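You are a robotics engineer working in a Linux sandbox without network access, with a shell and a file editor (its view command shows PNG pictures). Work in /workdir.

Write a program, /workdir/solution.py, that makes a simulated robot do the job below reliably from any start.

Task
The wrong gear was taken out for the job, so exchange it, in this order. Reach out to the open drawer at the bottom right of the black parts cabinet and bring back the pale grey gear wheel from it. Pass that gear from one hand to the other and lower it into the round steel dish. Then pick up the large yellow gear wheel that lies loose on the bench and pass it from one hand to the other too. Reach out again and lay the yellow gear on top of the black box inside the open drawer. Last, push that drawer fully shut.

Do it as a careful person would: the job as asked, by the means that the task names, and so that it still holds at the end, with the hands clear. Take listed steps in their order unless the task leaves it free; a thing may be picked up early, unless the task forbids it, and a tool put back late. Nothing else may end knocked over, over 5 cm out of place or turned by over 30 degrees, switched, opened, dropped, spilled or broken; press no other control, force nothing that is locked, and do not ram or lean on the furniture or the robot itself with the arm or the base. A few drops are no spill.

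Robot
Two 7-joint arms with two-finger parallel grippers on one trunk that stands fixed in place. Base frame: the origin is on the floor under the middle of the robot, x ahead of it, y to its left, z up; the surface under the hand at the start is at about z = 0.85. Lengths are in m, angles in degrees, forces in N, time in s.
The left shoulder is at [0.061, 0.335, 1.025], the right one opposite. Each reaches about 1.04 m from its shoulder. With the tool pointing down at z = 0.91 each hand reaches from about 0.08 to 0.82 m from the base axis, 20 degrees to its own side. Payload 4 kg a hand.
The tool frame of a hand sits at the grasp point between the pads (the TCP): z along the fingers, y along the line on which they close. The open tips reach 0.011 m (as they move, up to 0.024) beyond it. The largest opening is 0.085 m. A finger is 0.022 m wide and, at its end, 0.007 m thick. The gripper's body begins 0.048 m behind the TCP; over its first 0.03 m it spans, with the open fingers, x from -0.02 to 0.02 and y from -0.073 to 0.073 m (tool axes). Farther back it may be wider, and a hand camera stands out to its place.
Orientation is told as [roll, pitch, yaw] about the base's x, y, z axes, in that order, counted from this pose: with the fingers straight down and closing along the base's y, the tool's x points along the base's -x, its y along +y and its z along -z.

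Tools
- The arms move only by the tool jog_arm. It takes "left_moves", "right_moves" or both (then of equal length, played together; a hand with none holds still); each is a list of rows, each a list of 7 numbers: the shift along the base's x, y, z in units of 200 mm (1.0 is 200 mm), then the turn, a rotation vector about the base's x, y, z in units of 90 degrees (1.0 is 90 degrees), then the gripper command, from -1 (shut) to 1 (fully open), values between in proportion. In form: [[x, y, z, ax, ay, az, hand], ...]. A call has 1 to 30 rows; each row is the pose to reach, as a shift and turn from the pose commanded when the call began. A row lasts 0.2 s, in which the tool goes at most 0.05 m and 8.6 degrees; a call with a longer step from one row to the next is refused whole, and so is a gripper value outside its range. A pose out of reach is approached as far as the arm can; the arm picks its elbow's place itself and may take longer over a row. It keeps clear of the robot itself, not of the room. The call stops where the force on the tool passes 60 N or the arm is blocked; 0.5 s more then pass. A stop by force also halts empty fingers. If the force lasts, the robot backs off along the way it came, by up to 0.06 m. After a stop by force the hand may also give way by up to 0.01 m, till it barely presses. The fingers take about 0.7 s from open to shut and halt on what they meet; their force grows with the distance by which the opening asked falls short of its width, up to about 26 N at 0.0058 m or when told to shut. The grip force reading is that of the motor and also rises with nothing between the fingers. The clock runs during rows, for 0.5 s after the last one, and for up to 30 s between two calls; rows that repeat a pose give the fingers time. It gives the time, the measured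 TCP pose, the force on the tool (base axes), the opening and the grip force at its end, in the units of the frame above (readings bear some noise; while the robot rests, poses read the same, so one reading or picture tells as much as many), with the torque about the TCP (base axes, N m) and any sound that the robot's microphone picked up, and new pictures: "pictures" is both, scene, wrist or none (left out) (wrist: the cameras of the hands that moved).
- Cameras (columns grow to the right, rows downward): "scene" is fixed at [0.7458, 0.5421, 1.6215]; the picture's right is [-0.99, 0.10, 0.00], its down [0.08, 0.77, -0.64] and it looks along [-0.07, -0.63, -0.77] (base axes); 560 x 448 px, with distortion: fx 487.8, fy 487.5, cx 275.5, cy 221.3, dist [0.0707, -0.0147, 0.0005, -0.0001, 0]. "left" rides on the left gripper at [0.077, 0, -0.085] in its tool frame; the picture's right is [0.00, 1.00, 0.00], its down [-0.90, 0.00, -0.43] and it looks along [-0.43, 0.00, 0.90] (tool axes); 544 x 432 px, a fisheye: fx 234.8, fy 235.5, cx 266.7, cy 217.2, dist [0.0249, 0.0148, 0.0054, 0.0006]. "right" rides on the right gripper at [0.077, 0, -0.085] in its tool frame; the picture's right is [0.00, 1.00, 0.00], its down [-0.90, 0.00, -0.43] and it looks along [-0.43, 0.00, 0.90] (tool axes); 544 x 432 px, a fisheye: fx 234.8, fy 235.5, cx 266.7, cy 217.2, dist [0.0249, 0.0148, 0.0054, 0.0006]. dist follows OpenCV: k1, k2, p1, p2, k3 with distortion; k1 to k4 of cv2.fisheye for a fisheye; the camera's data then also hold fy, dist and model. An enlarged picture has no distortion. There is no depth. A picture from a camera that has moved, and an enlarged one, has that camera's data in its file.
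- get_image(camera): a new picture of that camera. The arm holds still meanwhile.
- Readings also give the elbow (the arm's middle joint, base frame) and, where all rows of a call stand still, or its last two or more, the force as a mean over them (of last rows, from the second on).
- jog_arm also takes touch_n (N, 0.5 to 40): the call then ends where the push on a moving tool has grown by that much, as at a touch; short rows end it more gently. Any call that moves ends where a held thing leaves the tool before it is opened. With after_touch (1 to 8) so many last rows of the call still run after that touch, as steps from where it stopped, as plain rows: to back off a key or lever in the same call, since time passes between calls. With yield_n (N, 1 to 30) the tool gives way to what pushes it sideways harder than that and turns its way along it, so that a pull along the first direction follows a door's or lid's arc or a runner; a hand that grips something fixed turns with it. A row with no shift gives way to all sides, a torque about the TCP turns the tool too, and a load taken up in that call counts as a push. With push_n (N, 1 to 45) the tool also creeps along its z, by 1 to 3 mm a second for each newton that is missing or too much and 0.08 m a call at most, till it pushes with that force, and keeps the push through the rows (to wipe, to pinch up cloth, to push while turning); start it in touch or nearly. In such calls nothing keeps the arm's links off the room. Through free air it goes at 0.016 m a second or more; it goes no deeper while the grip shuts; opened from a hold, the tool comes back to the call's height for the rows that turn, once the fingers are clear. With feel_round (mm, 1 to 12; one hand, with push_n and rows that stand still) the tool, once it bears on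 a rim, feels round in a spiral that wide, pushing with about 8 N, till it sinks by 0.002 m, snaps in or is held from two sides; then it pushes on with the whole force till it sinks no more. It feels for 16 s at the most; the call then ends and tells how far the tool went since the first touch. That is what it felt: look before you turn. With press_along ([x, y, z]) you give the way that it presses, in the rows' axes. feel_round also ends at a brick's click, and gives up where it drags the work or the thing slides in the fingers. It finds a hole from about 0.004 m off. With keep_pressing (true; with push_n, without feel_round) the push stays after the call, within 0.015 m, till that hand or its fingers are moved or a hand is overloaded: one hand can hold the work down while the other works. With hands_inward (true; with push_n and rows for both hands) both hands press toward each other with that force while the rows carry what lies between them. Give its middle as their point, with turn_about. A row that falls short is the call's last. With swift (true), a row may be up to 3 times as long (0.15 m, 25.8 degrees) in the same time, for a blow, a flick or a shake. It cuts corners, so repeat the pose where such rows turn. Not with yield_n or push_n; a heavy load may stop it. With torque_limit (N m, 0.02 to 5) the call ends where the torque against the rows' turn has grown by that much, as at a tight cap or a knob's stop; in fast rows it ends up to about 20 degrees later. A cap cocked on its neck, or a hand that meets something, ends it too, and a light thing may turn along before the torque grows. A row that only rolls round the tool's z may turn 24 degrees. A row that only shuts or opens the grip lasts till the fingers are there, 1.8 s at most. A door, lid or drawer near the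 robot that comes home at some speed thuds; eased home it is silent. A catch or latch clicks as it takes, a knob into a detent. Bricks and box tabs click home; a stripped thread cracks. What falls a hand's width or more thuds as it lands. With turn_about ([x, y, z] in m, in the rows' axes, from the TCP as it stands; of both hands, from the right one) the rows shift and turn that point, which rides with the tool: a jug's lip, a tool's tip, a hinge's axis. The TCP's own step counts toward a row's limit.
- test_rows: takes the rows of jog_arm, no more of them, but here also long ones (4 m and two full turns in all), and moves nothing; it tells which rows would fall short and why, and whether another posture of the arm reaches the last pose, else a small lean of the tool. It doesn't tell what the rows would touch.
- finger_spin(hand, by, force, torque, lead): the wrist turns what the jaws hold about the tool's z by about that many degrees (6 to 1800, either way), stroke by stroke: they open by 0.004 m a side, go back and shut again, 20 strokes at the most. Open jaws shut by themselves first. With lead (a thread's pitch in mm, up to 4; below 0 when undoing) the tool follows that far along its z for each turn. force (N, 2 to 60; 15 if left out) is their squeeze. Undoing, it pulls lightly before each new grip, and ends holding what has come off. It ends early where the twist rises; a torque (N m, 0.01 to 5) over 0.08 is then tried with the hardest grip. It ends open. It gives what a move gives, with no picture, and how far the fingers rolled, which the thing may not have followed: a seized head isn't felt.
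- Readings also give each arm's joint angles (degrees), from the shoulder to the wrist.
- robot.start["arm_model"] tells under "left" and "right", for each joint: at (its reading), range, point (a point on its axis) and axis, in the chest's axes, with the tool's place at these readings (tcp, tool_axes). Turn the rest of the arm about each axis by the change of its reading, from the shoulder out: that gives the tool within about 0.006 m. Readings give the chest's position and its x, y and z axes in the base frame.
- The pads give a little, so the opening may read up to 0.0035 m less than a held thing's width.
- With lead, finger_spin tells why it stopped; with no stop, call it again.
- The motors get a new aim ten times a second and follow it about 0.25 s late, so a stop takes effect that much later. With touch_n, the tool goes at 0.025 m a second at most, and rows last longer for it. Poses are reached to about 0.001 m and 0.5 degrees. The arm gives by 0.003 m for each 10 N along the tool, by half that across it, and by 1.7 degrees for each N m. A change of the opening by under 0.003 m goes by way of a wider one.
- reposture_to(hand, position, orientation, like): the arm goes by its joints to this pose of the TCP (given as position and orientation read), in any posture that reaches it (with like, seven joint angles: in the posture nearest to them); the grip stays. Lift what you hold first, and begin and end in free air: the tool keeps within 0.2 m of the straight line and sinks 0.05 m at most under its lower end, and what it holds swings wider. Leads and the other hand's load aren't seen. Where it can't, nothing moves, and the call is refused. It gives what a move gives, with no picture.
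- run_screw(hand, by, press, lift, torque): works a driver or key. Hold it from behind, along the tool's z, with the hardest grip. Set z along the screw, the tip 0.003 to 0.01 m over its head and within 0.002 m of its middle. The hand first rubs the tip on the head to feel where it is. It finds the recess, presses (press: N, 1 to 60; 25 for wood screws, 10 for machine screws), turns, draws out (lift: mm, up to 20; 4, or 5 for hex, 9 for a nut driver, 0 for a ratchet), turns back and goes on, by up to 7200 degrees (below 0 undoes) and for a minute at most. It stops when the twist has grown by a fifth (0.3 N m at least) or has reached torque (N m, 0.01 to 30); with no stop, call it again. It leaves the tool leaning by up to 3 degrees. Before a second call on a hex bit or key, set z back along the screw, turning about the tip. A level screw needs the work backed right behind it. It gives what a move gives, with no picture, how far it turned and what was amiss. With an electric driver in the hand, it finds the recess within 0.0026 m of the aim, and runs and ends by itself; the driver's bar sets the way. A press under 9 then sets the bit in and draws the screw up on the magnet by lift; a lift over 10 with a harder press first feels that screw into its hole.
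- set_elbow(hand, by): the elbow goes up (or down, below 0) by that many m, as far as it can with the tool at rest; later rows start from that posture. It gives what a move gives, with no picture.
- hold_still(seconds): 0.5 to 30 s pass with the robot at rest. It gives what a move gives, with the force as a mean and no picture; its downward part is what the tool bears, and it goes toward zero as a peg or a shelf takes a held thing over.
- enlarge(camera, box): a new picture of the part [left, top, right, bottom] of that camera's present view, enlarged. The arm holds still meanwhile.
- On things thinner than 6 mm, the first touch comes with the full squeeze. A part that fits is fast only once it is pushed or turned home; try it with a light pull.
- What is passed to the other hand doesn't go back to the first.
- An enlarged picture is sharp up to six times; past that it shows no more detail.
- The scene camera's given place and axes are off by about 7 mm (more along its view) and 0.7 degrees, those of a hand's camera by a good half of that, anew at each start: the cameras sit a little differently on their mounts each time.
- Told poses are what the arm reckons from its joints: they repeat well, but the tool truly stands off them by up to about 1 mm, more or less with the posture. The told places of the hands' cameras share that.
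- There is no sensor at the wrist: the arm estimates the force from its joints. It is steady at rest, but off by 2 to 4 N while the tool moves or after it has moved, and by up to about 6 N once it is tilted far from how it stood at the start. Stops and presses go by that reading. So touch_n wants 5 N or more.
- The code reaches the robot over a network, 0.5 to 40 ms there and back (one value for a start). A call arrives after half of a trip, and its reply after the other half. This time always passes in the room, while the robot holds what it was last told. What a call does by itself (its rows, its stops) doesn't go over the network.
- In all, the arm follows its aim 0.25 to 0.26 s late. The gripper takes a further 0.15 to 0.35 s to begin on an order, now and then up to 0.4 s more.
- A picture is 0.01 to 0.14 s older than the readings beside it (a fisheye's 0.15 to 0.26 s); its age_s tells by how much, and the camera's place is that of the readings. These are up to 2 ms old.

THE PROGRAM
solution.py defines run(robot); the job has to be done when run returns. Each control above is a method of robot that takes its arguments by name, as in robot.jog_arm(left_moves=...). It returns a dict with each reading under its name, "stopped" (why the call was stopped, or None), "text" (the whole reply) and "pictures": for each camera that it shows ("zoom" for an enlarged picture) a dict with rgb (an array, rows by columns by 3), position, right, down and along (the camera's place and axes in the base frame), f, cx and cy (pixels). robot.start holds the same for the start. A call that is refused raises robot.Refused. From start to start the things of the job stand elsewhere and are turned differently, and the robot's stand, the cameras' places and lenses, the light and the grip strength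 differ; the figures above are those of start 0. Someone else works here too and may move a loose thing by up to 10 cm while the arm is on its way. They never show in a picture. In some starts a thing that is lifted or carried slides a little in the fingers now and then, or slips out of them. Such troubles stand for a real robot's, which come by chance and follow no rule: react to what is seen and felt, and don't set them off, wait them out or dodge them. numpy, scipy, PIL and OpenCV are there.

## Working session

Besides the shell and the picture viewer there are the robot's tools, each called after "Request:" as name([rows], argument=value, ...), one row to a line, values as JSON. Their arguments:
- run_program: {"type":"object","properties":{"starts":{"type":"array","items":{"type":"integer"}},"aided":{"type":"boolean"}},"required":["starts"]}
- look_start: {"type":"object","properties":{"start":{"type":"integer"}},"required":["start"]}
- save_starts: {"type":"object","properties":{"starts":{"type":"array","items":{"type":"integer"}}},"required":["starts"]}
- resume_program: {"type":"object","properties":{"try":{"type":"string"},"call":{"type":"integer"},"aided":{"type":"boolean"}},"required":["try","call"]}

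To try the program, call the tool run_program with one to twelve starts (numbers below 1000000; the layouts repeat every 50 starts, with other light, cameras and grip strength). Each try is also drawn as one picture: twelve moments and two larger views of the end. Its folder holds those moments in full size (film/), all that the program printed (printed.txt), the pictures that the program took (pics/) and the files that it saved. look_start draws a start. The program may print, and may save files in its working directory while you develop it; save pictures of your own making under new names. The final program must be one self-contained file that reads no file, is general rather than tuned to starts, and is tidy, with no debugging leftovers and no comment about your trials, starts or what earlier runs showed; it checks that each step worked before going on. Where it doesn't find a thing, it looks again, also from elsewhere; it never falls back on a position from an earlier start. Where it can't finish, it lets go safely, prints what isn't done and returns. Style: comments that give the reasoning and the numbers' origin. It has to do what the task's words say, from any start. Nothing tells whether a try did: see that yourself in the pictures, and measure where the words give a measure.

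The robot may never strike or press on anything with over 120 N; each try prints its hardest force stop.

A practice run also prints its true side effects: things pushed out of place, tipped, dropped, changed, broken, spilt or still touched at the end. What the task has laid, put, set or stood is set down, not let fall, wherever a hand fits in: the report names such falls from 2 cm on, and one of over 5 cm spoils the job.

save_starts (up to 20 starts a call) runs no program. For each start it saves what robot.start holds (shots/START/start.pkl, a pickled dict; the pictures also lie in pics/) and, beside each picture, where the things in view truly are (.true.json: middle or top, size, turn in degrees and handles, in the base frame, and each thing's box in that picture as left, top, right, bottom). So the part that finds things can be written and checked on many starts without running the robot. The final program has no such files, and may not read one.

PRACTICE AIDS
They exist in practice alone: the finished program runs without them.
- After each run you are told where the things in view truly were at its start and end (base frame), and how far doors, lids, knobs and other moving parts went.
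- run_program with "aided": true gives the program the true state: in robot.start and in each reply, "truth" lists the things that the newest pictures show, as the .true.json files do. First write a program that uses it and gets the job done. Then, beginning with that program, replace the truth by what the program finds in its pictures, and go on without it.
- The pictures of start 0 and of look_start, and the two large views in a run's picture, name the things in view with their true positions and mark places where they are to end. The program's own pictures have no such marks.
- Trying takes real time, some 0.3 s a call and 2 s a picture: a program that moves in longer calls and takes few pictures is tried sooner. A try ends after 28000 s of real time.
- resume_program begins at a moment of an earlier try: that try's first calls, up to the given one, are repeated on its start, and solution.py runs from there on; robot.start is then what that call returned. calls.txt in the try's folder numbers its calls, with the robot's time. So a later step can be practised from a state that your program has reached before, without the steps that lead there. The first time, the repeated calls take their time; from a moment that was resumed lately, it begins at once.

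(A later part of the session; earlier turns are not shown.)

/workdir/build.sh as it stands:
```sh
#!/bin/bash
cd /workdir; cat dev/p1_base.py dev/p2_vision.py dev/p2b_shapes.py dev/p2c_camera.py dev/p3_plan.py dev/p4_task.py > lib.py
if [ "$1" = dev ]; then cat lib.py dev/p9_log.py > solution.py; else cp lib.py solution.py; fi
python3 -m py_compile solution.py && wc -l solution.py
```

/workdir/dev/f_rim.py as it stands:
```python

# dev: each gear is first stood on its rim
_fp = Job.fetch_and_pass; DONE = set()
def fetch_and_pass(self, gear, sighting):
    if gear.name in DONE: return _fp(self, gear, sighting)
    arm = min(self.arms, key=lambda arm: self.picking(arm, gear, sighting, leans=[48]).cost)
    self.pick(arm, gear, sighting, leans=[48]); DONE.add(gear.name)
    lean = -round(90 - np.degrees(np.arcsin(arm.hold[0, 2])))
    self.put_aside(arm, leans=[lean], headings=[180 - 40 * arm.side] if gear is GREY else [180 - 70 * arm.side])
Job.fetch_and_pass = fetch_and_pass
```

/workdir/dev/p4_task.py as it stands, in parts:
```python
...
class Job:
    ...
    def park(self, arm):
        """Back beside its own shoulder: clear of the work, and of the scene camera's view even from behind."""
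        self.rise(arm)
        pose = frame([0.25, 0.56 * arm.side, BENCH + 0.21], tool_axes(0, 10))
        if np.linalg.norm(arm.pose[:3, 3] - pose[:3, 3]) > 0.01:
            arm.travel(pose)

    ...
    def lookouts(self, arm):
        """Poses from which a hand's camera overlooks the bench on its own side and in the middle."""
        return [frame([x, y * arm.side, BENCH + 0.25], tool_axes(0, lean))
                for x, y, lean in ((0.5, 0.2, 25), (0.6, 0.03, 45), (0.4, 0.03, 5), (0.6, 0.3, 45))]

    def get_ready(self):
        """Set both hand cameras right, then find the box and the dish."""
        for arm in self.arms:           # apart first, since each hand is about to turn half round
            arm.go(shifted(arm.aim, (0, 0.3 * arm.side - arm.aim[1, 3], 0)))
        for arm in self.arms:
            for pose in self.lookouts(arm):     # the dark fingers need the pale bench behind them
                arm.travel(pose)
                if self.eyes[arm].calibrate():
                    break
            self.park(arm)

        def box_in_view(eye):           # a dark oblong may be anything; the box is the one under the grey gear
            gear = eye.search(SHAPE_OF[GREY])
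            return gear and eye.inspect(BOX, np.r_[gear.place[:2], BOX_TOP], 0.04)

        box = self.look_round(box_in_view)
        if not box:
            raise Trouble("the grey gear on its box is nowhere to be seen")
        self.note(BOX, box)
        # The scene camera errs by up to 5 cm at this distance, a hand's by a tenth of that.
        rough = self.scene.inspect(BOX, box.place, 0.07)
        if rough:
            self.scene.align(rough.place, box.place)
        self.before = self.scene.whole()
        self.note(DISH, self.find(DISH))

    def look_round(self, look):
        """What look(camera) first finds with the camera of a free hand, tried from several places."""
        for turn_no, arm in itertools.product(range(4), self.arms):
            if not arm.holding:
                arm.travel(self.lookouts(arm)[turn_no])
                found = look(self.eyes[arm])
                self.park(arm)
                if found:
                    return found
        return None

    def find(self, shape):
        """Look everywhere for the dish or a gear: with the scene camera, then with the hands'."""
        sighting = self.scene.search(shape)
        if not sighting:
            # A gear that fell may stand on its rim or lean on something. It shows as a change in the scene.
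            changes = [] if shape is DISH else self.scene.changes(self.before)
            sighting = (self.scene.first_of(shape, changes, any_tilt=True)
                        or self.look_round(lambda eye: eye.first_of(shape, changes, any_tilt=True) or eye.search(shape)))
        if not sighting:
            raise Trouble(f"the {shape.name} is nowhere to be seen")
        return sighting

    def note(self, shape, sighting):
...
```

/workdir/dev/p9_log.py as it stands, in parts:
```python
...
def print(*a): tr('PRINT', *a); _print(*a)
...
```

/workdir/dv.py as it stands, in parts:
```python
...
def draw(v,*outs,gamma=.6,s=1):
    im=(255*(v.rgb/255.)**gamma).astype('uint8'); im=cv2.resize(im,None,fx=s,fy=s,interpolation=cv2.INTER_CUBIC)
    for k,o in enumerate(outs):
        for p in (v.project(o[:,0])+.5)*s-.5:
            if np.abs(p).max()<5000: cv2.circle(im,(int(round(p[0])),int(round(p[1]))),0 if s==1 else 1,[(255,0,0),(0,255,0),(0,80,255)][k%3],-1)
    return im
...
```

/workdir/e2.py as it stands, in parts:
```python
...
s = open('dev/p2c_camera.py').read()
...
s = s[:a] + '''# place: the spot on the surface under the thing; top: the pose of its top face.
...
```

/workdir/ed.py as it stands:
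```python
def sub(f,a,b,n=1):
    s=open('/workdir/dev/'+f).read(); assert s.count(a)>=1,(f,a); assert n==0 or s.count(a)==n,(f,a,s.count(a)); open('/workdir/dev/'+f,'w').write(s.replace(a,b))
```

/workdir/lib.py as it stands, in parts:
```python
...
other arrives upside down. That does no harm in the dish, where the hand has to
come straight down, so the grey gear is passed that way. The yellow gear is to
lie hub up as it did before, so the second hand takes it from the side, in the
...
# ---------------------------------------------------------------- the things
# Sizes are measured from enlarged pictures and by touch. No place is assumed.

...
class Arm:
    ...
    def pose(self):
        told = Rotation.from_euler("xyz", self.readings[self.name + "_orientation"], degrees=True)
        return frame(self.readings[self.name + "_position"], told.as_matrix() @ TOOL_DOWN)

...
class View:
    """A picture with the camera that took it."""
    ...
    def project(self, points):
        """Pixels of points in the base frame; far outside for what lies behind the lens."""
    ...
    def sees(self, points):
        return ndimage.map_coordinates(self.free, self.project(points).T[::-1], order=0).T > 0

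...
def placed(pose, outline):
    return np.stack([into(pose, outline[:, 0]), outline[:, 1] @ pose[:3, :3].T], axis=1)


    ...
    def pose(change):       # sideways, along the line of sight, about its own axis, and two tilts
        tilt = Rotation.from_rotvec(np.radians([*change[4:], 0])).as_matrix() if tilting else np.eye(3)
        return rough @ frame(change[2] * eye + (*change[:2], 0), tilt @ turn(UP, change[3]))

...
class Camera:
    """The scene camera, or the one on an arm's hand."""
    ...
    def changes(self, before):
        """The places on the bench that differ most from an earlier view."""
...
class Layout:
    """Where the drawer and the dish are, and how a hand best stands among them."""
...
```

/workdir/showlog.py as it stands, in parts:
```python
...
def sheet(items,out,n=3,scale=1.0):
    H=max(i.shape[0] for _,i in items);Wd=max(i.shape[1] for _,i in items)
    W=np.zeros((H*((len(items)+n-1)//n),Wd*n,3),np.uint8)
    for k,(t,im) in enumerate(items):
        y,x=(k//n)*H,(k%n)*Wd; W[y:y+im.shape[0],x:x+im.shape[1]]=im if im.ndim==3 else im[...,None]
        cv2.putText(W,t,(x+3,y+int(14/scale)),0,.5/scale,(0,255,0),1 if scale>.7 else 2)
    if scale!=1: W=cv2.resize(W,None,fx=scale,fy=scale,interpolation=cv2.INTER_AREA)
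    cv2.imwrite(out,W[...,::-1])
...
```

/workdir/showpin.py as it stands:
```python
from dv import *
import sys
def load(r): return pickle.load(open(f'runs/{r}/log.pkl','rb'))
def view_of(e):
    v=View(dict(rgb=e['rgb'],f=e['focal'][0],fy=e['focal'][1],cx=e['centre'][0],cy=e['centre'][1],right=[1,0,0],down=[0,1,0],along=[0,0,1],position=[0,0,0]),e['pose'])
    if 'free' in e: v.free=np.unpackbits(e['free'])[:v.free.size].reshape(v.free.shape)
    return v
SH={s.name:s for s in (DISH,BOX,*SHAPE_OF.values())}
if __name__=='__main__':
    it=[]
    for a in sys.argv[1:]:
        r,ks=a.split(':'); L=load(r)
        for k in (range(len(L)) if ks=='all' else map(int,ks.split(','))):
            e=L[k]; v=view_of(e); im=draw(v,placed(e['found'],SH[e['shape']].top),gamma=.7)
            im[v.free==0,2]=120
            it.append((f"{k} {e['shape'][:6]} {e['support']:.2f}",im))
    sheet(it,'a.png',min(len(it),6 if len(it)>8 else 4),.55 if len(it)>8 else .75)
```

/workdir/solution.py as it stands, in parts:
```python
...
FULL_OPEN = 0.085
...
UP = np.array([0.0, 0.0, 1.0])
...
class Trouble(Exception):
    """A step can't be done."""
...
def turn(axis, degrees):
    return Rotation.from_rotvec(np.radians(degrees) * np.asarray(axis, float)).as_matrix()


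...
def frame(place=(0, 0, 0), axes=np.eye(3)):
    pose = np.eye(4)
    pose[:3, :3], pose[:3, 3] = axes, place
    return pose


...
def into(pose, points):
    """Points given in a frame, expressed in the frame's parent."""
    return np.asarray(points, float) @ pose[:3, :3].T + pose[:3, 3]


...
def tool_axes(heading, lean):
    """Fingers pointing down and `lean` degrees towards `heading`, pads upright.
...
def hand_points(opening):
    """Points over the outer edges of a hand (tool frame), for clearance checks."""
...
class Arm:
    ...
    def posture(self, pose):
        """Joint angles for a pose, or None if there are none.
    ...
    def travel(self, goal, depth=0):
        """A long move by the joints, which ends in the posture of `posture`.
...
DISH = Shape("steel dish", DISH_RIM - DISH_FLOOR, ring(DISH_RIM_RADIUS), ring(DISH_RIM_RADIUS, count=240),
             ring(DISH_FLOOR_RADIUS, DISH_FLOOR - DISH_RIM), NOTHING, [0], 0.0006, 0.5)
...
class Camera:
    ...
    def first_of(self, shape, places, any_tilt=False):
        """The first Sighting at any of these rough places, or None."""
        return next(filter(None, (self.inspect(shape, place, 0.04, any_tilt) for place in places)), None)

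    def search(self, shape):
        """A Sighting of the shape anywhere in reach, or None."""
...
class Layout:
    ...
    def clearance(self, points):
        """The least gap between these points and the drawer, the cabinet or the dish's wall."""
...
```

View /workdir/runs/020_start61/film.png

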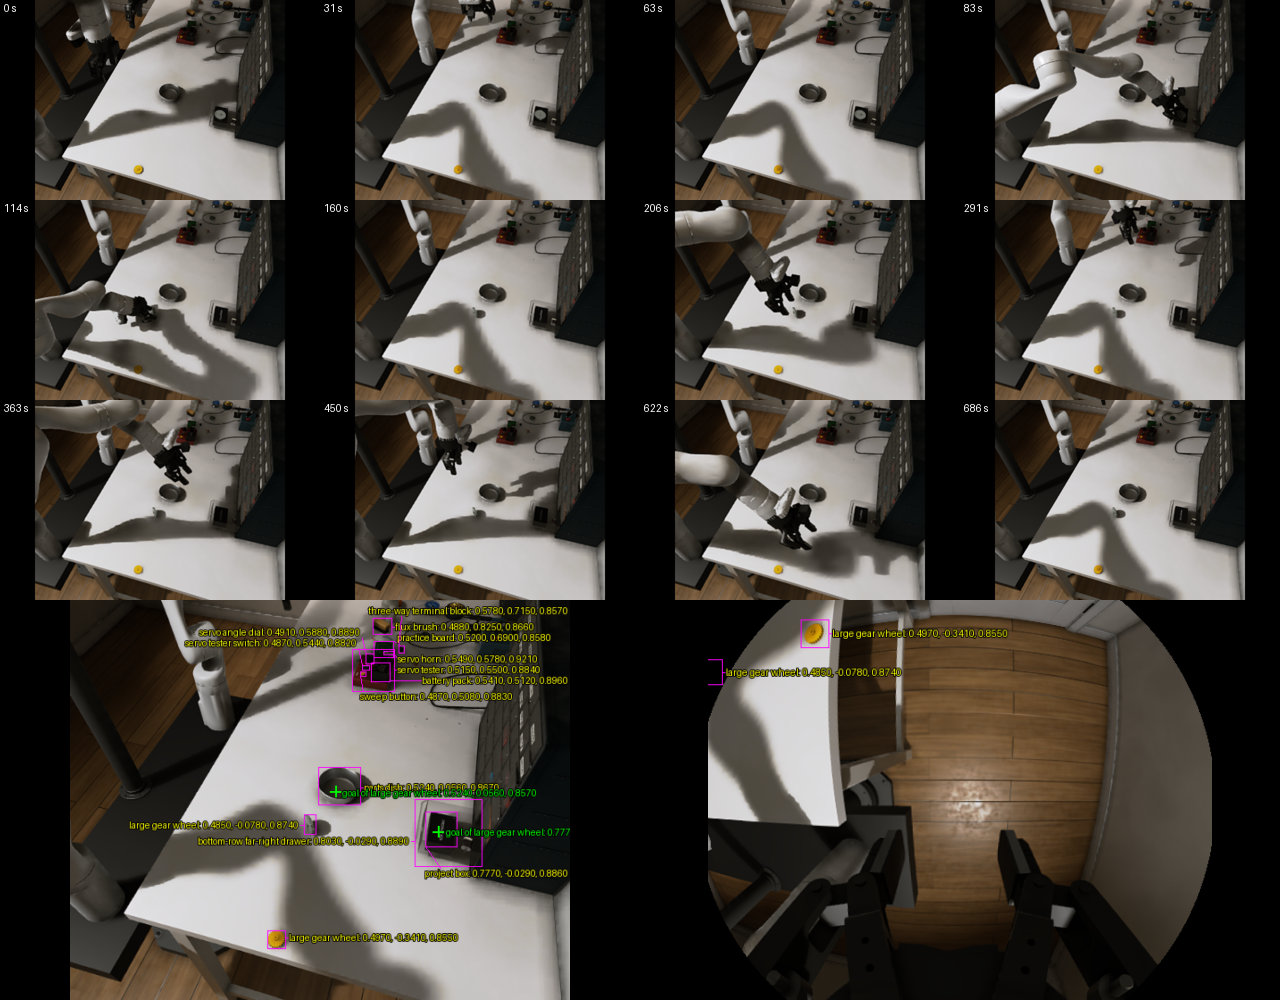

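```bash
cd /workdir && cat > t13.py <<'E'
from showpin import *
from PIL import Image
def pic(f):
    j=json.load(open(f[:-4]+'.json')); j['rgb']=np.array(Image.open(f).convert('RGB')); return j
class Rb:
    def get_image(s,camera): return {'pictures':{'scene':s.p}}
it=[]
for r,a,b,c0 in (('020_start61','036','097',(.485,-.078,.874)),('020_start62','108','167',(.557,.003,.874))):
    rb=Rb(); rb.start={'pictures':{'scene':pic(f'runs/{r}/pics/{a}_scene.png')}}; rb.p=pic(f'runs/{r}/pics/{b}_scene.png')
    c=Camera(rb,Layout()); print(np.array(c.changes(View(rb.start['pictures']['scene']))).round(3))
    L=load(r)
    for k,e in enumerate(L):
        v=view_of(e)
        if e['tilting'] and e['shape']=='grey gear' and e['truth'] and e['truth']['tilt']>80 and v.sees([c0])[0]:
            print(r,k,round(e['support'],2),e['found'][:3,3].round(3),v.project(np.array(c0)).round(), v.pose[:3,3].round(2))
            im=draw(v,placed(e['found'],SH[e['shape']].top),gamma=.7); im[v.free==0,2]=120
            it.append((f"{r[-2:]} {k} {e['support']:.2f}",im))
sheet(it,'a.png',4,.7)
E
python3 t13.py
```

```text
[[ 0.778  0.006  0.85 ]
 [ 0.516 -0.066  0.85 ]
 [ 0.416 -0.174  0.85 ]
 [ 0.338 -0.056  0.85 ]
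 [ 1.05   0.288  0.85 ]
 [ 0.474 -0.172  0.85 ]
 [ 1.05   0.698  0.85 ]
 [ 1.05   0.356  0.85 ]]
020_start61 21 0.21 [ 0.516 -0.052  0.837] [197. 199.] [ 0.66 -0.6   1.67]
020_start61 23 0.21 [ 0.516 -0.069  0.86 ] [309. 363.] [ 0.53 -0.2   1.21]
020_start61 38 0.34 [ 0.49  -0.071  0.873] [288. 346.] [0.54 0.2  1.2 ]
020_start61 39 0.14 [ 0.455 -0.144  0.82 ] [ 52. 107.] [0.54 0.2  1.2 ]
020_start61 40 0.04 [ 0.479 -0.119  0.847] [ 51. 230.] [0.54 0.2  1.2 ]
020_start61 54 0.2 [ 0.517 -0.061  0.87 ] [289. 337.] [ 0.6  -0.03  1.21]
020_start61 55 0.08 [ 0.391 -0.229  0.902] [ 10. 135.] [ 0.6  -0.03  1.21]
020_start61 69 0.34 [ 0.492 -0.071  0.873] [281. 331.] [0.6  0.03 1.21]
020_start61 70 0.19 [ 0.459 -0.129  0.819] [ 7. 99.] [0.6  0.03 1.21]
020_start61 85 0.08 [ 0.497 -0.073  0.875] [279. 405.] [ 0.47 -0.03  1.19]
020_start61 98 0.16 [ 0.512 -0.062  0.856] [260. 409.] [0.47 0.03 1.18]
[[ 0.942  0.086  0.85 ]
 [ 0.578  0.002  0.85 ]
 [ 0.276  0.2    0.85 ]
 [ 0.214 -0.192  0.85 ]
 [ 0.252  0.298  0.85 ]
 [ 0.15   0.208  0.85 ]
 [ 0.198 -0.368  0.85 ]
 [ 0.262  0.04   0.85 ]]
020_start62 40 0.18 [0.565 0.012 0.882] [319. 175.] [0.74 0.55 1.68]
020_start62 44 0.02 [0.562 0.    0.877] [311. 325.] [ 0.53 -0.2   1.22]
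020_start62 62 0.37 [0.555 0.006 0.874] [291. 330.] [0.53 0.2  1.21]
020_start62 74 0.06 [ 0.561 -0.004  0.878] [311. 296.] [ 0.59 -0.03  1.22]
020_start62 94 0.1 [0.561 0.006 0.864] [316. 361.] [ 0.47 -0.03  1.2 ]
020_start62 108 0.06 [0.552 0.006 0.869] [286. 358.] [0.47 0.03 1.19]
020_start62 135 0.24 [0.559 0.005 0.872] [288. 277.] [0.59 0.3  1.21]
```

View /workdir/a.png

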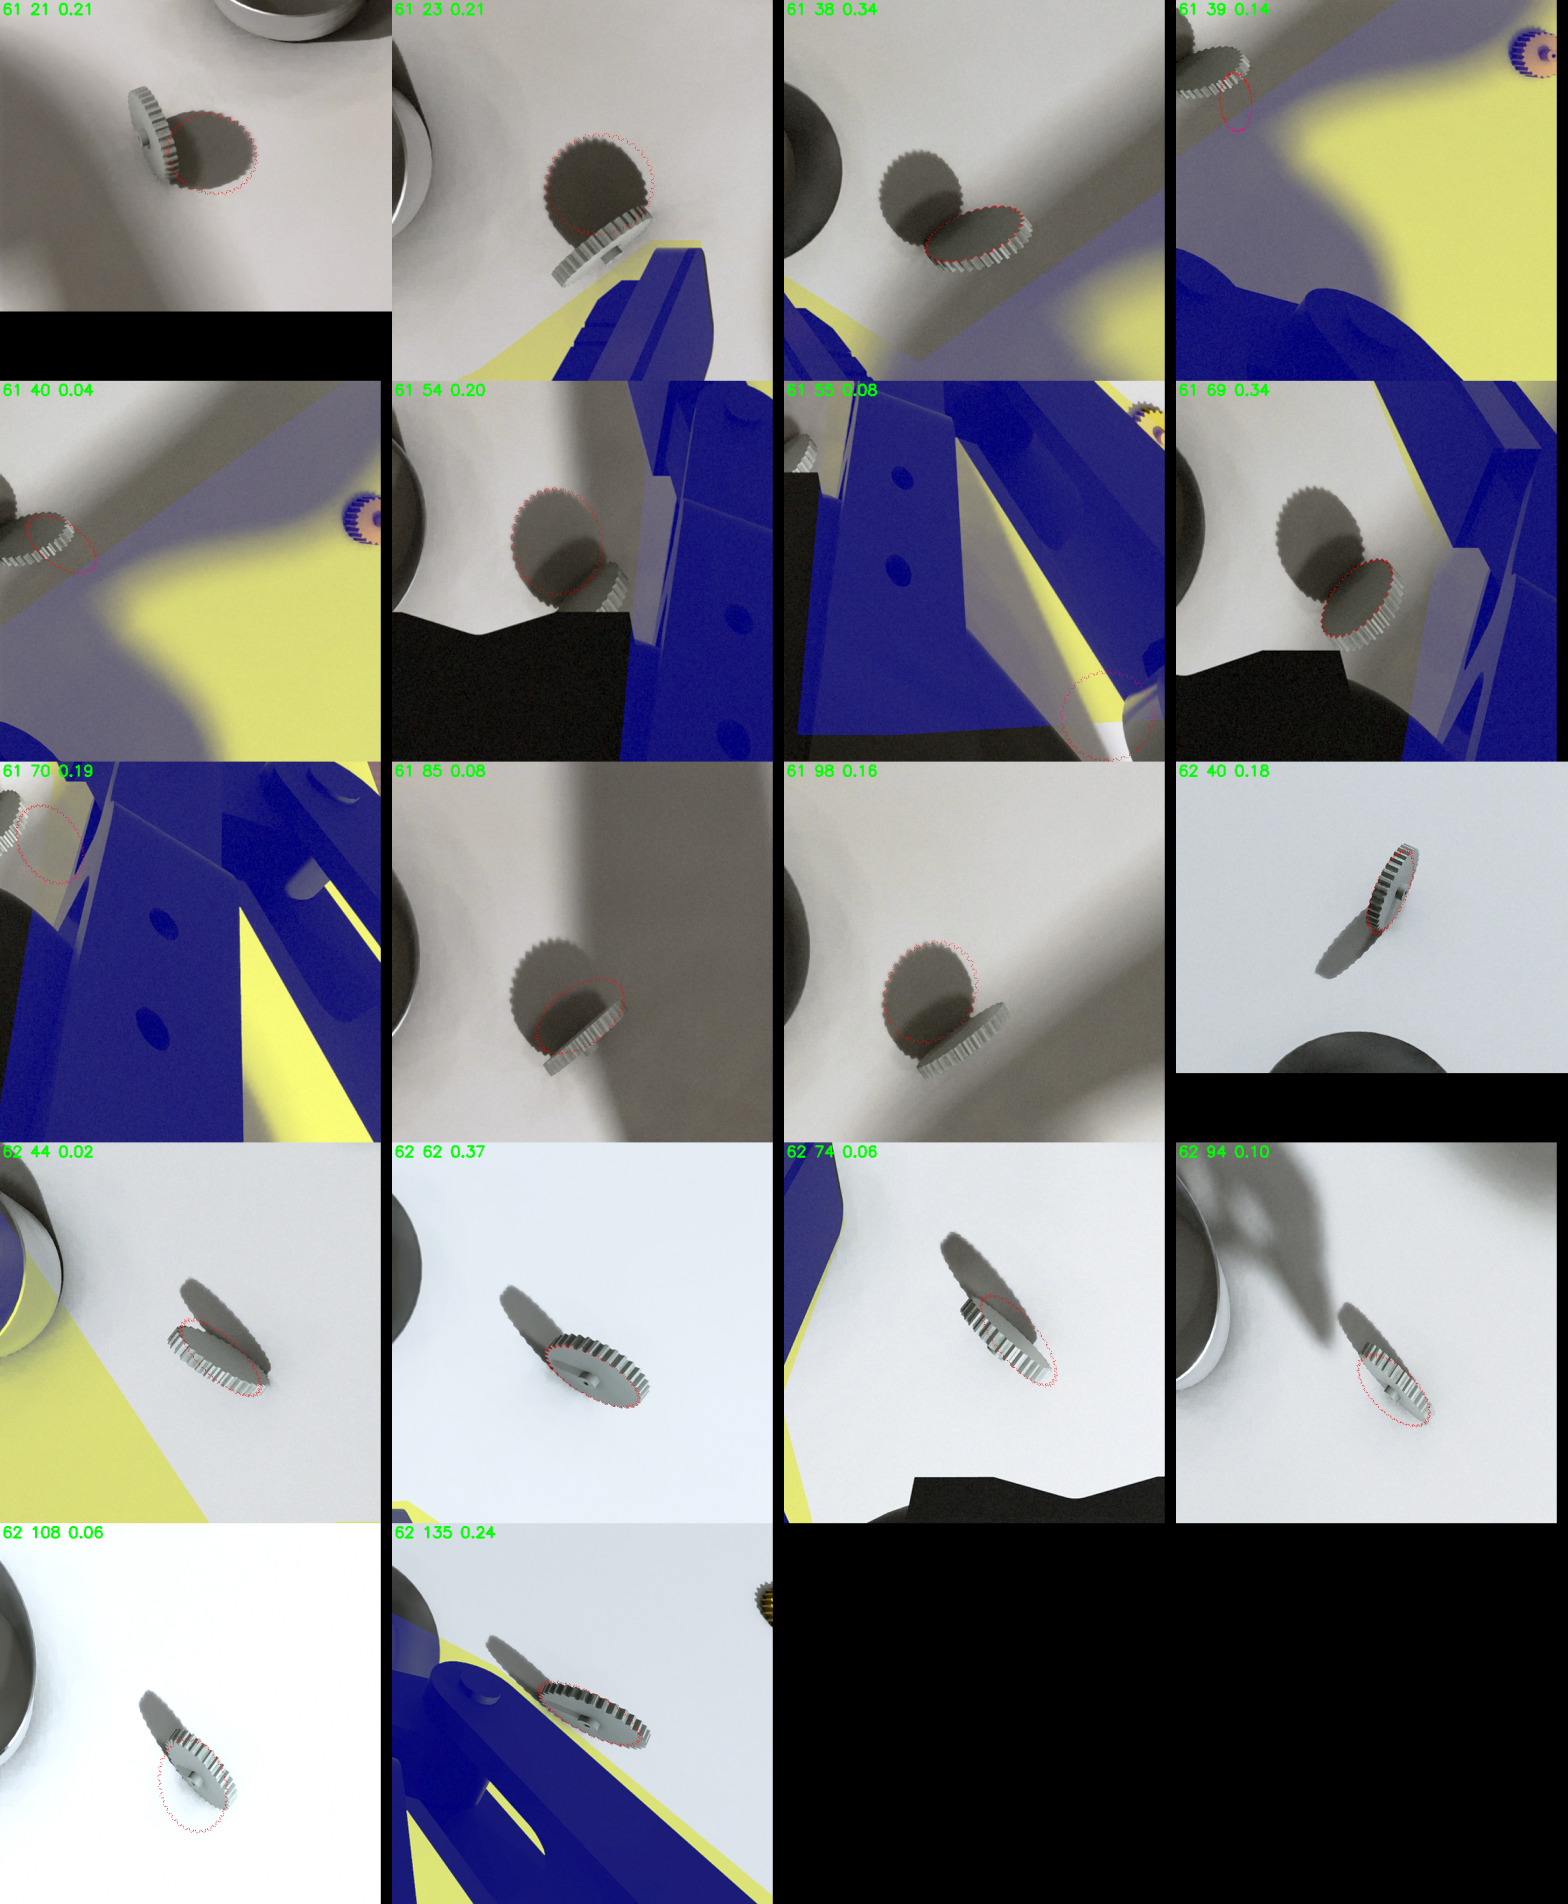

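```bash
cd /workdir && python3 - <<'E'
import json,glob,numpy as np
rows={}
for f in glob.glob('shots/*/pics/*scene.true.json'):
    s=f.split('/')[1]
    d=json.load(open(f)); d=d if isinstance(d,list) else d.get('things',d)
    for t in d:
        if 'size' in t and 'centre' in t:
            c=np.array(t['centre']); z=t['size']
            if abs(c[1])<.8 and c[2]+z[2]/2>.93 and c[2]>.84:
                rows.setdefault(t['name'],[]).append((*c[:2],c[2]+z[2]/2,max(z[:2])))
for n,v in rows.items():
    v=np.array(v); print(n,len(v),'x',v[:,0].min(),v[:,0].max(),'|y|',abs(v[:,1]).min(),'top',v[:,2].max().round(3),'size',v[:,3].max())
E
```

```text
(no output)
```

```bash
cd /workdir && ls shots | tr '\n' ' '; ls shots/0 shots/0/pics; f=$(ls shots/0/pics/*scene*true.json); head -c 900 $f
```

```text
0 1 10 11 12 13 14 15 16 17 18 19 2 20 21 22 23 24 25 26 27 28 29 3 4 5 6 7 8 9 shots/0:
pics
start.pkl

shots/0/pics:
000_left.json
000_left.png
000_left.true.json
000_right.json
000_right.png
000_right.true.json
000_scene.json
000_scene.png
000_scene.true.json
{"time_s": 0.0, "things": [{"name": "large gear wheel", "centre": [0.923, 0.019, 0.903], "size": [0.048, 0.048, 0.011], "yaw": -90.0, "tilt": 0, "foot_top_z": [0.898, 0.909], "box": [132, 248, 160, 272]}, {"name": "parts dish", "centre": [0.76, 0.13, 0.867], "size": [0.104, 0.101, 0.035], "yaw": -121.0, "tilt": 0, "foot_top_z": [0.85, 0.885], "box": [211, 284, 272, 343]}, {"name": "large gear wheel", "centre": [0.81, -0.076, 0.855], "size": [0.034, 0.034, 0.01], "yaw": -84.0, "tilt": 0, "foot_top_z": [0.85, 0.86], "box": [202, 222, 219, 237]}, {"name": "project box", "centre": [0.927, 0.021, 0.886], "size": [0.092, 0.056, 0.024], "yaw": -90.0, "tilt": 0, "foot_top_z": [0.874, 0.898], "box": [126, 241, 163, 281]}, {"name":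 "bottom-row far-right drawer", "centre": [0.953, 0.021, 0.889], "handles": [[0.876, 0.021, 0.916]], "moves": "slides", "axis": [-1.0, 0.0, 0.0], "now": 0.115, "shut_ope
```

```bash
cd /workdir && python3 - <<'E'
import json,glob,numpy as np
rows={}
for f in glob.glob('shots/*/pics/*.true.json'):
    for t in json.load(open(f))['things']:
        if 'foot_top_z' in t:
            c=np.array(t['centre']); z=t['size']
            if abs(c[1])<.8 and t['foot_top_z'][1]>.915:
                rows.setdefault(t['name'],[]).append((*c[:2],t['foot_top_z'][1],max(z[:2])))
for n,v in rows.items():
    v=np.array(v); print(n,len(v),'x',v[:,0].min(),v[:,0].max(),'y',v[:,1].min(),v[:,1].max(),'top',v[:,2].max().round(3),'size',v[:,3].max())
E
```

```text
servo tester 15 x 0.515 0.565 y 0.35 0.55 top 0.919 size 0.136
```

```bash
cd /workdir && cat > e3.py <<'E'
from ed import sub
sub('p4_task.py', '''    def get_ready(self):''', '''    def side_views(self, arm, place):
        """Low poses round a place, 60 degrees apart: to one of them a gear on its rim shows its face."""
        axes = tool_axes(-90 * arm.side, 30)    # the lens then looks straight down, and its wide view does the rest
        poses = [frame(place + turn(UP, -bearing * arm.side) @ (-0.22, 0, 0.13), axes) for bearing in (90, 30, 150)]
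        return [pose for pose in poses if pose[0, 3] > 0.25 and abs(pose[1, 3]) < 0.5
                and self.layout.clearance(into(pose, hand_points(FULL_OPEN))) > 0.03
                and arm.posture(pose) is not None]

    def get_ready(self):''')
sub('p4_task.py', '''        box = self.look_round(box_in_view)''', '''        box = self.look_round(self.lookouts, box_in_view)''')
sub('p4_task.py', '''    def look_round(self, look):
        """What look(camera) first finds with the camera of a free hand, tried from several places."""
        for turn_no, arm in itertools.product(range(4), self.arms):
            if not arm.holding:
                arm.travel(self.lookouts(arm)[turn_no])
                found = look(self.eyes[arm])
                self.park(arm)
                if found:
                    return found
        return None

    def find(self, shape):
        """Look everywhere for the dish or a gear: with the scene camera, then with the hands'."""
        sighting = self.scene.search(shape)
        if not sighting:
            # A gear that fell may stand on its rim or lean on something. It shows as a change in the scene.
            changes = [] if shape is DISH else self.scene.changes(self.before)
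            sighting = (self.scene.first_of(shape, changes, any_tilt=True)
                        or self.look_round(lambda eye: eye.first_of(shape, changes, any_tilt=True) or eye.search(shape)))
        if not sighting:
            raise Trouble(f"the {shape.name} is nowhere to be seen")
        return sighting
''', '''    def look_round(self, poses, look):
        """What look(camera) first finds as each hand in turn goes through its poses(arm), or None."""
        for arm in self.arms:
            found = None
            for pose in poses(arm):
                arm.travel(pose)
                found = look(self.eyes[arm])
                if found:
                    break
            self.park(arm)
            if found:
                return found
        return None

    def looks(self, shape):
        """The results of ever wider looks for the dish or a gear; both hands are empty and parked."""
        yield self.scene.search(shape)
        if shape is not DISH:
            # A gear that fell may stand on its rim or lean on something. It shows as a change in the scene.
            changes = self.scene.changes(self.before)
            yield self.scene.first_of(shape, changes, any_tilt=True)
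            for place in changes[:4]:
                yield self.look_round(lambda arm: self.side_views(arm, place),
                                      lambda eye: eye.first_of(shape, [place], any_tilt=True))
        yield self.look_round(self.lookouts, lambda eye: eye.search(shape))

    def find(self, shape):
        sighting = next(filter(None, self.looks(shape)), None)
        if not sighting:
            raise Trouble(f"the {shape.name} is nowhere to be seen")
        return sighting
''')
E
python3 e3.py && ./build.sh dev && cat dev/f_rim.py >> solution.py
```

```text
1310 solution.py
```

Request:
run_program(starts=[61,62,63], aided=true)

```text
start 61: the program ran to its end; ended at 1401 s after 713 calls; force stops 0; side effects: gear yellow tipped; picture: runs/021_start61/film.png
truly, at the start (base frame, m): large gear wheel middle [0.773, -0.031, 0.903], turned -90.0 degrees; parts dish middle [0.524, 0.056, 0.867], turned 148.0 degrees; large gear wheel middle [0.497, -0.341, 0.855], turned 163.0 degrees; project box middle [0.777, -0.029, 0.886], turned -90.0 degrees; bottom-row far-right drawer middle [0.803, -0.029, 0.889], slid to 0.115 (shut 0.0, open 0.118)
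truly, at the end (base frame, m): large gear wheel middle [0.525, 0.056, 0.859], turned -168.0 degrees; parts dish middle [0.524, 0.056, 0.867], turned 149.0 degrees; large gear wheel middle [0.539, -0.038, 0.867], turned -160.0 degrees; project box middle [0.778, -0.029, 0.886], turned -90.0 degrees; bottom-row far-right drawer middle [0.805, -0.029, 0.889], slid to 0.1152 (shut 0.0, open 0.118); servo tester switch middle [0.487, 0.544, 0.882], turned to -12.0 degrees (shut -12.0, open 12.0); servo angle dial middle [0.491, 0.588, 0.889], turned to -0.0 degrees (shut -90.0, open 90.0); sweep button middle [0.487, 0.508, 0.883], slid to -0.0 (shut 0.0, open 0.003); servo tester middle [0.515, 0.55, 0.884], turned -90.0 degrees; servo horn middle [0.549, 0.578, 0.921], turned to -0.0 degrees (shut -92.0, open 92.0); battery pack middle [0.541, 0.512, 0.896], turned -90.0 degrees; practice board middle [0.52, 0.69, 0.858], turned -86.0 degrees; flux brush middle [0.488, 0.825, 0.866], turned -32.0 degrees; three-way terminal block middle [0.578, 0.715, 0.857], turned -62.0 degrees; alcohol dispenser dish middle [0.5, 0.9, 0.95], slid to -0.0 (shut 0.0, open 0.007)
truly, parts that move: bottom-row far-right drawer slides from 0 (shut) to 118 (open) mm: 115 at the start, 114.8 to 115.2 on the way, 115.2 at the end; sweep button slides from 0 (shut) to 3 (open) mm: -0 at the start, -0 to -0 on the way, -0 at the end; servo tester switch turns from -12 (shut) to 12 (open) degrees: -12 at the start, -12 to -12 on the way, -12 at the end; servo horn turns from -92 (shut) to 92 (open) degrees: -0 at the start, -0 to -0 on the way, -0 at the end; servo angle dial turns from -90 (shut) to 90 (open) degrees: -0 at the start, -0 to -0 on the way, -0 at the end; fifth-lowest-row far-right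 drawer slides from 0 (shut) to 118 (open) mm: 4 at the start, 4 to 4.2 on the way, 4.2 at the end; fourth-lowest-row far-right drawer slides from 0 (shut) to 118 (open) mm: 0 at the start, 0 to 0.2 on the way, 0.2 at the end; motors drawer slides from 0 (shut) to 118 (open) mm: 0 at the start, 0 to 0 on the way, 0 at the end
Looking again: the yellow gear has moved.
Looking again: the yellow gear has moved.
Looking again: the yellow gear has moved.
Looking again: the yellow gear has moved.
Looking again: the yellow gear has moved.
Looking again: the yellow gear has moved.
Stopped: the right hand can't reach the yellow gear. Not done: yellow gear on to the box; drawer shut.

start 62: the program ran to its end; ended at 544 s after 356 calls; force stops 0; side effects: none; picture: runs/021_start62/film.png
truly, at the start (base frame, m): large gear wheel middle [0.923, 0.119, 0.903], turned -90.0 degrees; parts dish middle [0.606, 0.142, 0.867], turned 153.0 degrees; large gear wheel middle [0.62, -0.174, 0.855], turned 41.0 degrees; project box middle [0.927, 0.121, 0.886], turned -90.0 degrees; bottom-row far-right drawer middle [0.953, 0.121, 0.889], slid to 0.115 (shut 0.0, open 0.118)
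truly, at the end (base frame, m): large gear wheel middle [0.606, 0.142, 0.859], turned 62.0 degrees; parts dish middle [0.606, 0.142, 0.867], turned 153.0 degrees; large gear wheel middle [1.041, 0.121, 0.903], turned -56.0 degrees; project box middle [1.041, 0.121, 0.886], turned -90.0 degrees; bottom-row far-right drawer middle [1.069, 0.121, 0.889], slid to 0.0 (shut 0.0, open 0.118); sweep button middle [0.637, 0.658, 0.883], slid to -0.0 (shut 0.0, open 0.003); servo tester switch middle [0.637, 0.694, 0.882], turned to -12.0 degrees (shut -12.0, open 12.0)
truly, parts that move: bottom-row far-right drawer slides from 0 (shut) to 118 (open) mm: 115 at the start, -0 to 115 on the way, 0 at the end; sweep button slides from 0 (shut) to 3 (open) mm: -0 at the start, -0 to -0 on the way, -0 at the end; servo tester switch turns from -12 (shut) to 12 (open) degrees: -12 at the start, -12 to -12 on the way, -12 at the end; servo angle dial turns from -90 (shut) to 90 (open) degrees: -0 at the start, -0 to -0 on the way, -0 at the end; servo horn turns from -92 (shut) to 92 (open) degrees: -0 at the start, -0 to -0 on the way, -0 at the end; third-lowest-row centre-right drawer slides from 0 (shut) to 118 (open) mm: 0 at the start, 0 to 0 on the way, 0 at the end; third-lowest-row far-right drawer slides from 0 (shut) to 118 (open) mm: 0 at the start, 0 to 0 on the way, 0 at the end; fourth-lowest-row far-right drawer slides from 0 (shut) to 118 (open) mm: 0 at the start, 0 to 0 on the way, 0 at the end
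Looking again: the grey gear slipped from the left hand.
Looking again: the yellow gear has moved.
The gears are exchanged and the drawer is shut.

start 63: the program ran to its end; ended at 590 s after 358 calls; force stops 0; side effects: none; picture: runs/021_start63/film.png
truly, at the start (base frame, m): large gear wheel middle [0.823, -0.181, 0.903], turned -90.0 degrees; parts dish middle [0.352, 0.247, 0.867], turned 1.0 degrees; large gear wheel middle [0.561, -0.405, 0.855], turned -7.0 degrees; project box middle [0.827, -0.179, 0.886], turned -90.0 degrees; bottom-row far-right drawer middle [0.853, -0.179, 0.889], slid to 0.115 (shut 0.0, open 0.118); sweep button middle [0.537, 0.358, 0.883], slid to -0.0 (shut 0.0, open 0.003); battery pack middle [0.591, 0.362, 0.896], turned -90.0 degrees; servo tester switch middle [0.537, 0.394, 0.882], turned to -12.0 degrees (shut -12.0, open 12.0); servo tester middle [0.565, 0.4, 0.884], turned -90.0 degrees; servo horn middle [0.599, 0.428, 0.921], turned to -0.0 degrees (shut -92.0, open 92.0); servo angle dial middle [0.541, 0.438, 0.889], turned to -0.0 degrees (shut -90.0, open 90.0)
truly, at the end (base frame, m): large gear wheel middle [0.352, 0.246, 0.859], turned 168.0 degrees; parts dish middle [0.352, 0.247, 0.867], turned 1.0 degrees; large gear wheel middle [0.941, -0.18, 0.903], turned 79.0 degrees; project box middle [0.941, -0.179, 0.886], turned -90.0 degrees; bottom-row far-right drawer middle [0.969, -0.179, 0.889], slid to 0.0 (shut 0.0, open 0.118); jumper wire middle [0.506, 0.478, 0.852], turned 50.0 degrees; jumper wire middle [0.529, 0.601, 0.852], turned -55.0 degrees; servo angle dial middle [0.541, 0.438, 0.889], turned to -0.0 degrees (shut -90.0, open 90.0); flux brush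 middle [0.538, 0.675, 0.866], turned -32.0 degrees; servo tester switch middle [0.537, 0.394, 0.882], turned to -12.0 degrees (shut -12.0, open 12.0); practice board middle [0.57, 0.54, 0.858], turned -86.0 degrees; jumper wire middle [0.57, 0.629, 0.852], turned -15.0 degrees; sweep button middle [0.537, 0.358, 0.883], slid to -0.0 (shut 0.0, open 0.003); alcohol dispenser middle [0.55, 0.75, 0.894], turned -90.0 degrees; servo horn middle [0.599, 0.428, 0.921], turned to -0.0 degrees (shut -92.0, open 92.0); servo tester middle [0.565, 0.4, 0.884], turned -90.0 degrees
truly, parts that move: bottom-row far-right drawer slides from 0 (shut) to 118 (open) mm: 115 at the start, -0 to 115.6 on the way, 0 at the end; sweep button slides from 0 (shut) to 3 (open) mm: -0 at the start, -0 to -0 on the way, -0 at the end; servo tester switch turns from -12 (shut) to 12 (open) degrees: -12 at the start, -12 to -12 on the way, -12 at the end; servo horn turns from -92 (shut) to 92 (open) degrees: -0 at the start, -0 to -0 on the way, -0 at the end; servo angle dial turns from -90 (shut) to 90 (open) degrees: -0 at the start, -0 to -0 on the way, -0 at the end; fourth-lowest-row far-right drawer slides from 0 (shut) to 118 (open) mm: 0 at the start, 0 to 0 on the way, 0 at the end; fifth-lowest-row far-right drawer slides from 0 (shut) to 118 (open) mm: 4 at the start, 4 to 4 on the way, 4 at the end; third-lowest-row far-right drawer slides from 0 (shut) to 118 (open) mm: 0 at the start, 0 to 0 on the way, 0 at the end
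The gears are exchanged and the drawer is shut.
```

```bash
cd /workdir && awk '/put_aside/{f++} f>=3' runs/021_start61/trace.txt | sed 's/np\.//g; s/float64//' | grep -v "inspect.*None err None\|pin-\|gear 0\.[01]\|gear -0" | cut -c1-125 | head -70; grep -n -B8 "has moved" runs/021_start62/trace.txt | cut -c1-140
```

```text
 429.1 #237 put_aside left
 440.8 #242   jog left {'touch_n': 12} True miss [-0.4, 0.2, -0.7] [-0.1, -0.7, 1.0]
 442.9 #243 stopped jog_arm stopped in row 6 (left hand): the force on the tool changed by as much as was asked; the c
 442.9 #243   jog left {'touch_n': 8} False miss [0.2, 0.7, 6.8] [-0.1, 1.3, 5.4]
 444.9 #245  fingers left (0.0422,) 0.042 lag [-1.0, 0.3, 0.8] [0.5332, -0.0195, 0.8795]
 447.3 #247 free_hands
 458.0 #251 find yellow gear
 458.0 #251 search yellow gear
 458.0 #268   pin58 yellow gear 0.30 hub 0.06 z 0.8671 ([0.539, -0.038, 0.867], 90)
 458.0 #270   pin60 yellow gear 0.31 hub 0.42 z 0.8808 ([0.539, -0.038, 0.867], 90)
 458.0 #272   pin61 yellow gear 0.20 hub 0.71 z 0.8441 ([0.539, -0.038, 0.867], 90)
 458.0 #273   pin62 yellow gear 0.26 hub 0.68 z 0.8438 ([0.539, -0.038, 0.867], 90)
 530.5 #293   pin63 yellow gear 0.45 hub 0.46 z 0.9020 ([0.539, -0.038, 0.867], 90)
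 530.5 #293  inspect left ([0.5361, -0.3572, 0.8844], True_, 80) err [-2.9, -319.2]
 545.4 #297 pick right yellow gear 
 546.6 #298  fingers right (0.0537,) 0.0536 lag [0.1, 0.1, 0.2] [0.2501, -0.5599, 1.0602]
 555.2 #302 PRINT Looking again: the yellow gear has moved.
 555.2 #302 free_hands
 565.0 #304 find yellow gear
 565.0 #304 search yellow gear
 565.0 #321   pin75 yellow gear 0.30 hub 0.01 z 0.8744 ([0.539, -0.038, 0.867], 90)
 565.0 #326   pin77 yellow gear 0.37 hub 0.69 z 0.8667 ([0.539, -0.038, 0.867], 90)
 701.0 #373   pin83 yellow gear 0.26 hub 0.59 z 0.8506 ([0.539, -0.038, 0.867], 90)
 710.2 #377   pin84 yellow gear 0.29 hub 0.03 z 0.8621 ([0.539, -0.038, 0.867], 90)
 730.5 #385   pin85 yellow gear 0.57 hub 0.67 z 0.8679 ([0.539, -0.038, 0.867], 90)
 730.5 #385  inspect left ([0.5377, -0.0376, 0.85], True_, 90) err [-1.3, 0.4]
 740.5 #388 pick right yellow gear 
 741.3 #389  fingers right (0.0537,) 0.0536 lag [0.2, 0.1, 0.0] [0.2502, -0.5599, 1.06]
 751.5 #394   pin86 steel dish 0.88 hub 0.00 z 0.8829 ([0.524, 0.056, 0.867], 0)
 751.5 #394  inspect right ([0.5264, 0.052, 0.854], True, 0) err [2.4, -4.0]
 752.7 #396 PRINT Looking again: the yellow gear has moved.
 752.7 #396 free_hands
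 764.6 #399 find yellow gear
 764.6 #399 search yellow gear
 764.6 #416   pin98 yellow gear 0.30 hub 0.01 z 0.8756 ([0.539, -0.038, 0.867], 90)
 764.6 #419   pin100 yellow gear 0.30 hub 0.74 z 0.8701 ([0.539, -0.038, 0.867], 90)
 837.2 #441   pin102 yellow gear 0.29 hub 0.22 z 0.9014 ([0.539, -0.038, 0.867], 90)
 900.2 #465   pin103 yellow gear 0.38 hub 0.03 z 0.8663 ([0.539, -0.038, 0.867], 90)
 900.2 #465  inspect right ([0.5422, -0.0371, 0.85], False_, 80) err [3.2, 0.9]
 909.2 #467 pick right yellow gear 
 910.1 #468  fingers right (0.0537,) 0.0536 lag [0.4, 0.0, -0.5] [0.2504, -0.56, 1.0595]
 920.4 #473   pin104 steel dish 0.87 hub 0.00 z 0.8834 ([0.524, 0.056, 0.867], 0)
 920.4 #473  inspect right ([0.5262, 0.0525, 0.854], True, 0) err [2.2, -3.5]
 921.5 #475   pin105 yellow gear 0.21 hub 0.01 z 0.8639 ([0.539, -0.038, 0.867], 90)
 921.5 #475 PRINT Looking again: the yellow gear has moved.
 921.5 #475 free_hands
 933.6 #478 find yellow gear
 933.6 #478 search yellow gear
 933.6 #495   pin117 yellow gear 0.29 hub 0.02 z 0.8740 ([0.539, -0.038, 0.867], 90)
 933.6 #499   pin119 yellow gear 0.41 hub 0.67 z 0.8249 ([0.539, -0.038, 0.867], 90)
 933.6 #499  inspect scene ([0.9888, 0.3623, 0.85], True_, 71) err [449.8, 400.3]
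 933.6 #499 pick left yellow gear 
 961.1 #500  fingers left (0.0537,) 0.054 lag [-0.1, -0.1, 0.0] [0.2499, 0.5599, 1.06]
 972.7 #505 PRINT Looking again: the yellow gear has moved.
 972.7 #505 free_hands
 989.3 #510 find yellow gear
 989.3 #510 search yellow gear
 989.3 #527   pin132 yellow gear 0.29 hub 0.01 z 0.8588 ([0.539, -0.038, 0.867], 90)
 989.3 #530   pin134 yellow gear 0.28 hub 0.25 z 0.8824 ([0.539, -0.038, 0.867], 90)
1132.7 #579   pin138 yellow gear 0.22 hub 0.34 z 0.8507 ([0.539, -0.038, 0.867], 90)
1141.7 #583   pin139 yellow gear 0.30 hub 0.05 z 0.8602 ([0.539, -0.038, 0.867], 90)
1162.2 #591   pin140 yellow gear 0.51 hub 0.68 z 0.8677 ([0.539, -0.038, 0.867], 90)
1162.2 #591  inspect left ([0.5381, -0.0376, 0.85], True_, 90) err [-0.9, 0.4]
1172.4 #594 pick right yellow gear 
1173.3 #595  fingers right (0.0537,) 0.0536 lag [0.5, 0.0, 0.3] [0.2505, -0.56, 1.0603]
1183.5 #600   pin141 steel dish 0.90 hub 0.00 z 0.8826 ([0.524, 0.056, 0.867], 0)
1183.5 #600  inspect right ([0.5262, 0.0517, 0.854], True, 0) err [2.2, -4.3]
1184.7 #602 PRINT Looking again: the yellow gear has moved.
1184.7 #602 free_hands
1196.6 #605 find yellow gear
150- 302.7 #207   pin46 yellow gear 0.06 hub 0.15 z 0.8406 ([0.572, -0.032, 0.867], 90)
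151- 302.7 #207  inspect scene None err None
152- 302.7 #209   pin47 yellow gear 0.52 hub 0.05 z 0.8768 ([0.572, -0.032, 0.867], 90)
153- 302.7 #209  inspect scene ([0.5753, -0.0256, 0.85], np.False_, 90) err [3.3, 6.4]
154- 302.7 #209 pick left yellow gear 
155- 309.8 #210  fingers left (0.0537,) 0.0539 lag [0.1, -0.1, 0.2] [0.2501, 0.5599, 1.0602]
156- 321.6 #216   pin48 yellow gear 0.31 hub 0.07 z 0.8691 ([0.572, -0.032, 0.867], 90)
157- 321.6 #216  inspect left None err None
158: 321.6 #216 PRINT Looking again: the yellow gear has moved.
```

```bash
cd /workdir && python3 showpin.py 021_start61:63,119,85,103,105,140,83,84 021_start62:47,48; ls runs/021_start61/pics | wc -l; grep -n "^ 752\.7\|^1184\.7\|^ 555.2" runs/021_start61/trace.txt | cut -c1-120
```

```text
532
222: 555.2 #302   pin- rejected yellow gear
223: 555.2 #302  inspect right None err None
224: 555.2 #302 PRINT Looking again: the yellow gear has moved.
225: 555.2 #302 free_hands
292: 752.7 #396   pin87 yellow gear 0.18 hub 0.03 z 0.8618 ([0.539, -0.038, 0.867], 90)
293: 752.7 #396  inspect right None err None
294: 752.7 #396 PRINT Looking again: the yellow gear has moved.
295: 752.7 #396 free_hands
472:1184.7 #602   pin142 yellow gear 0.18 hub 0.01 z 0.8611 ([0.539, -0.038, 0.867], 90)
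473:1184.7 #602  inspect right None err None
474:1184.7 #602 PRINT Looking again: the yellow gear has moved.
475:1184.7 #602 free_hands
```

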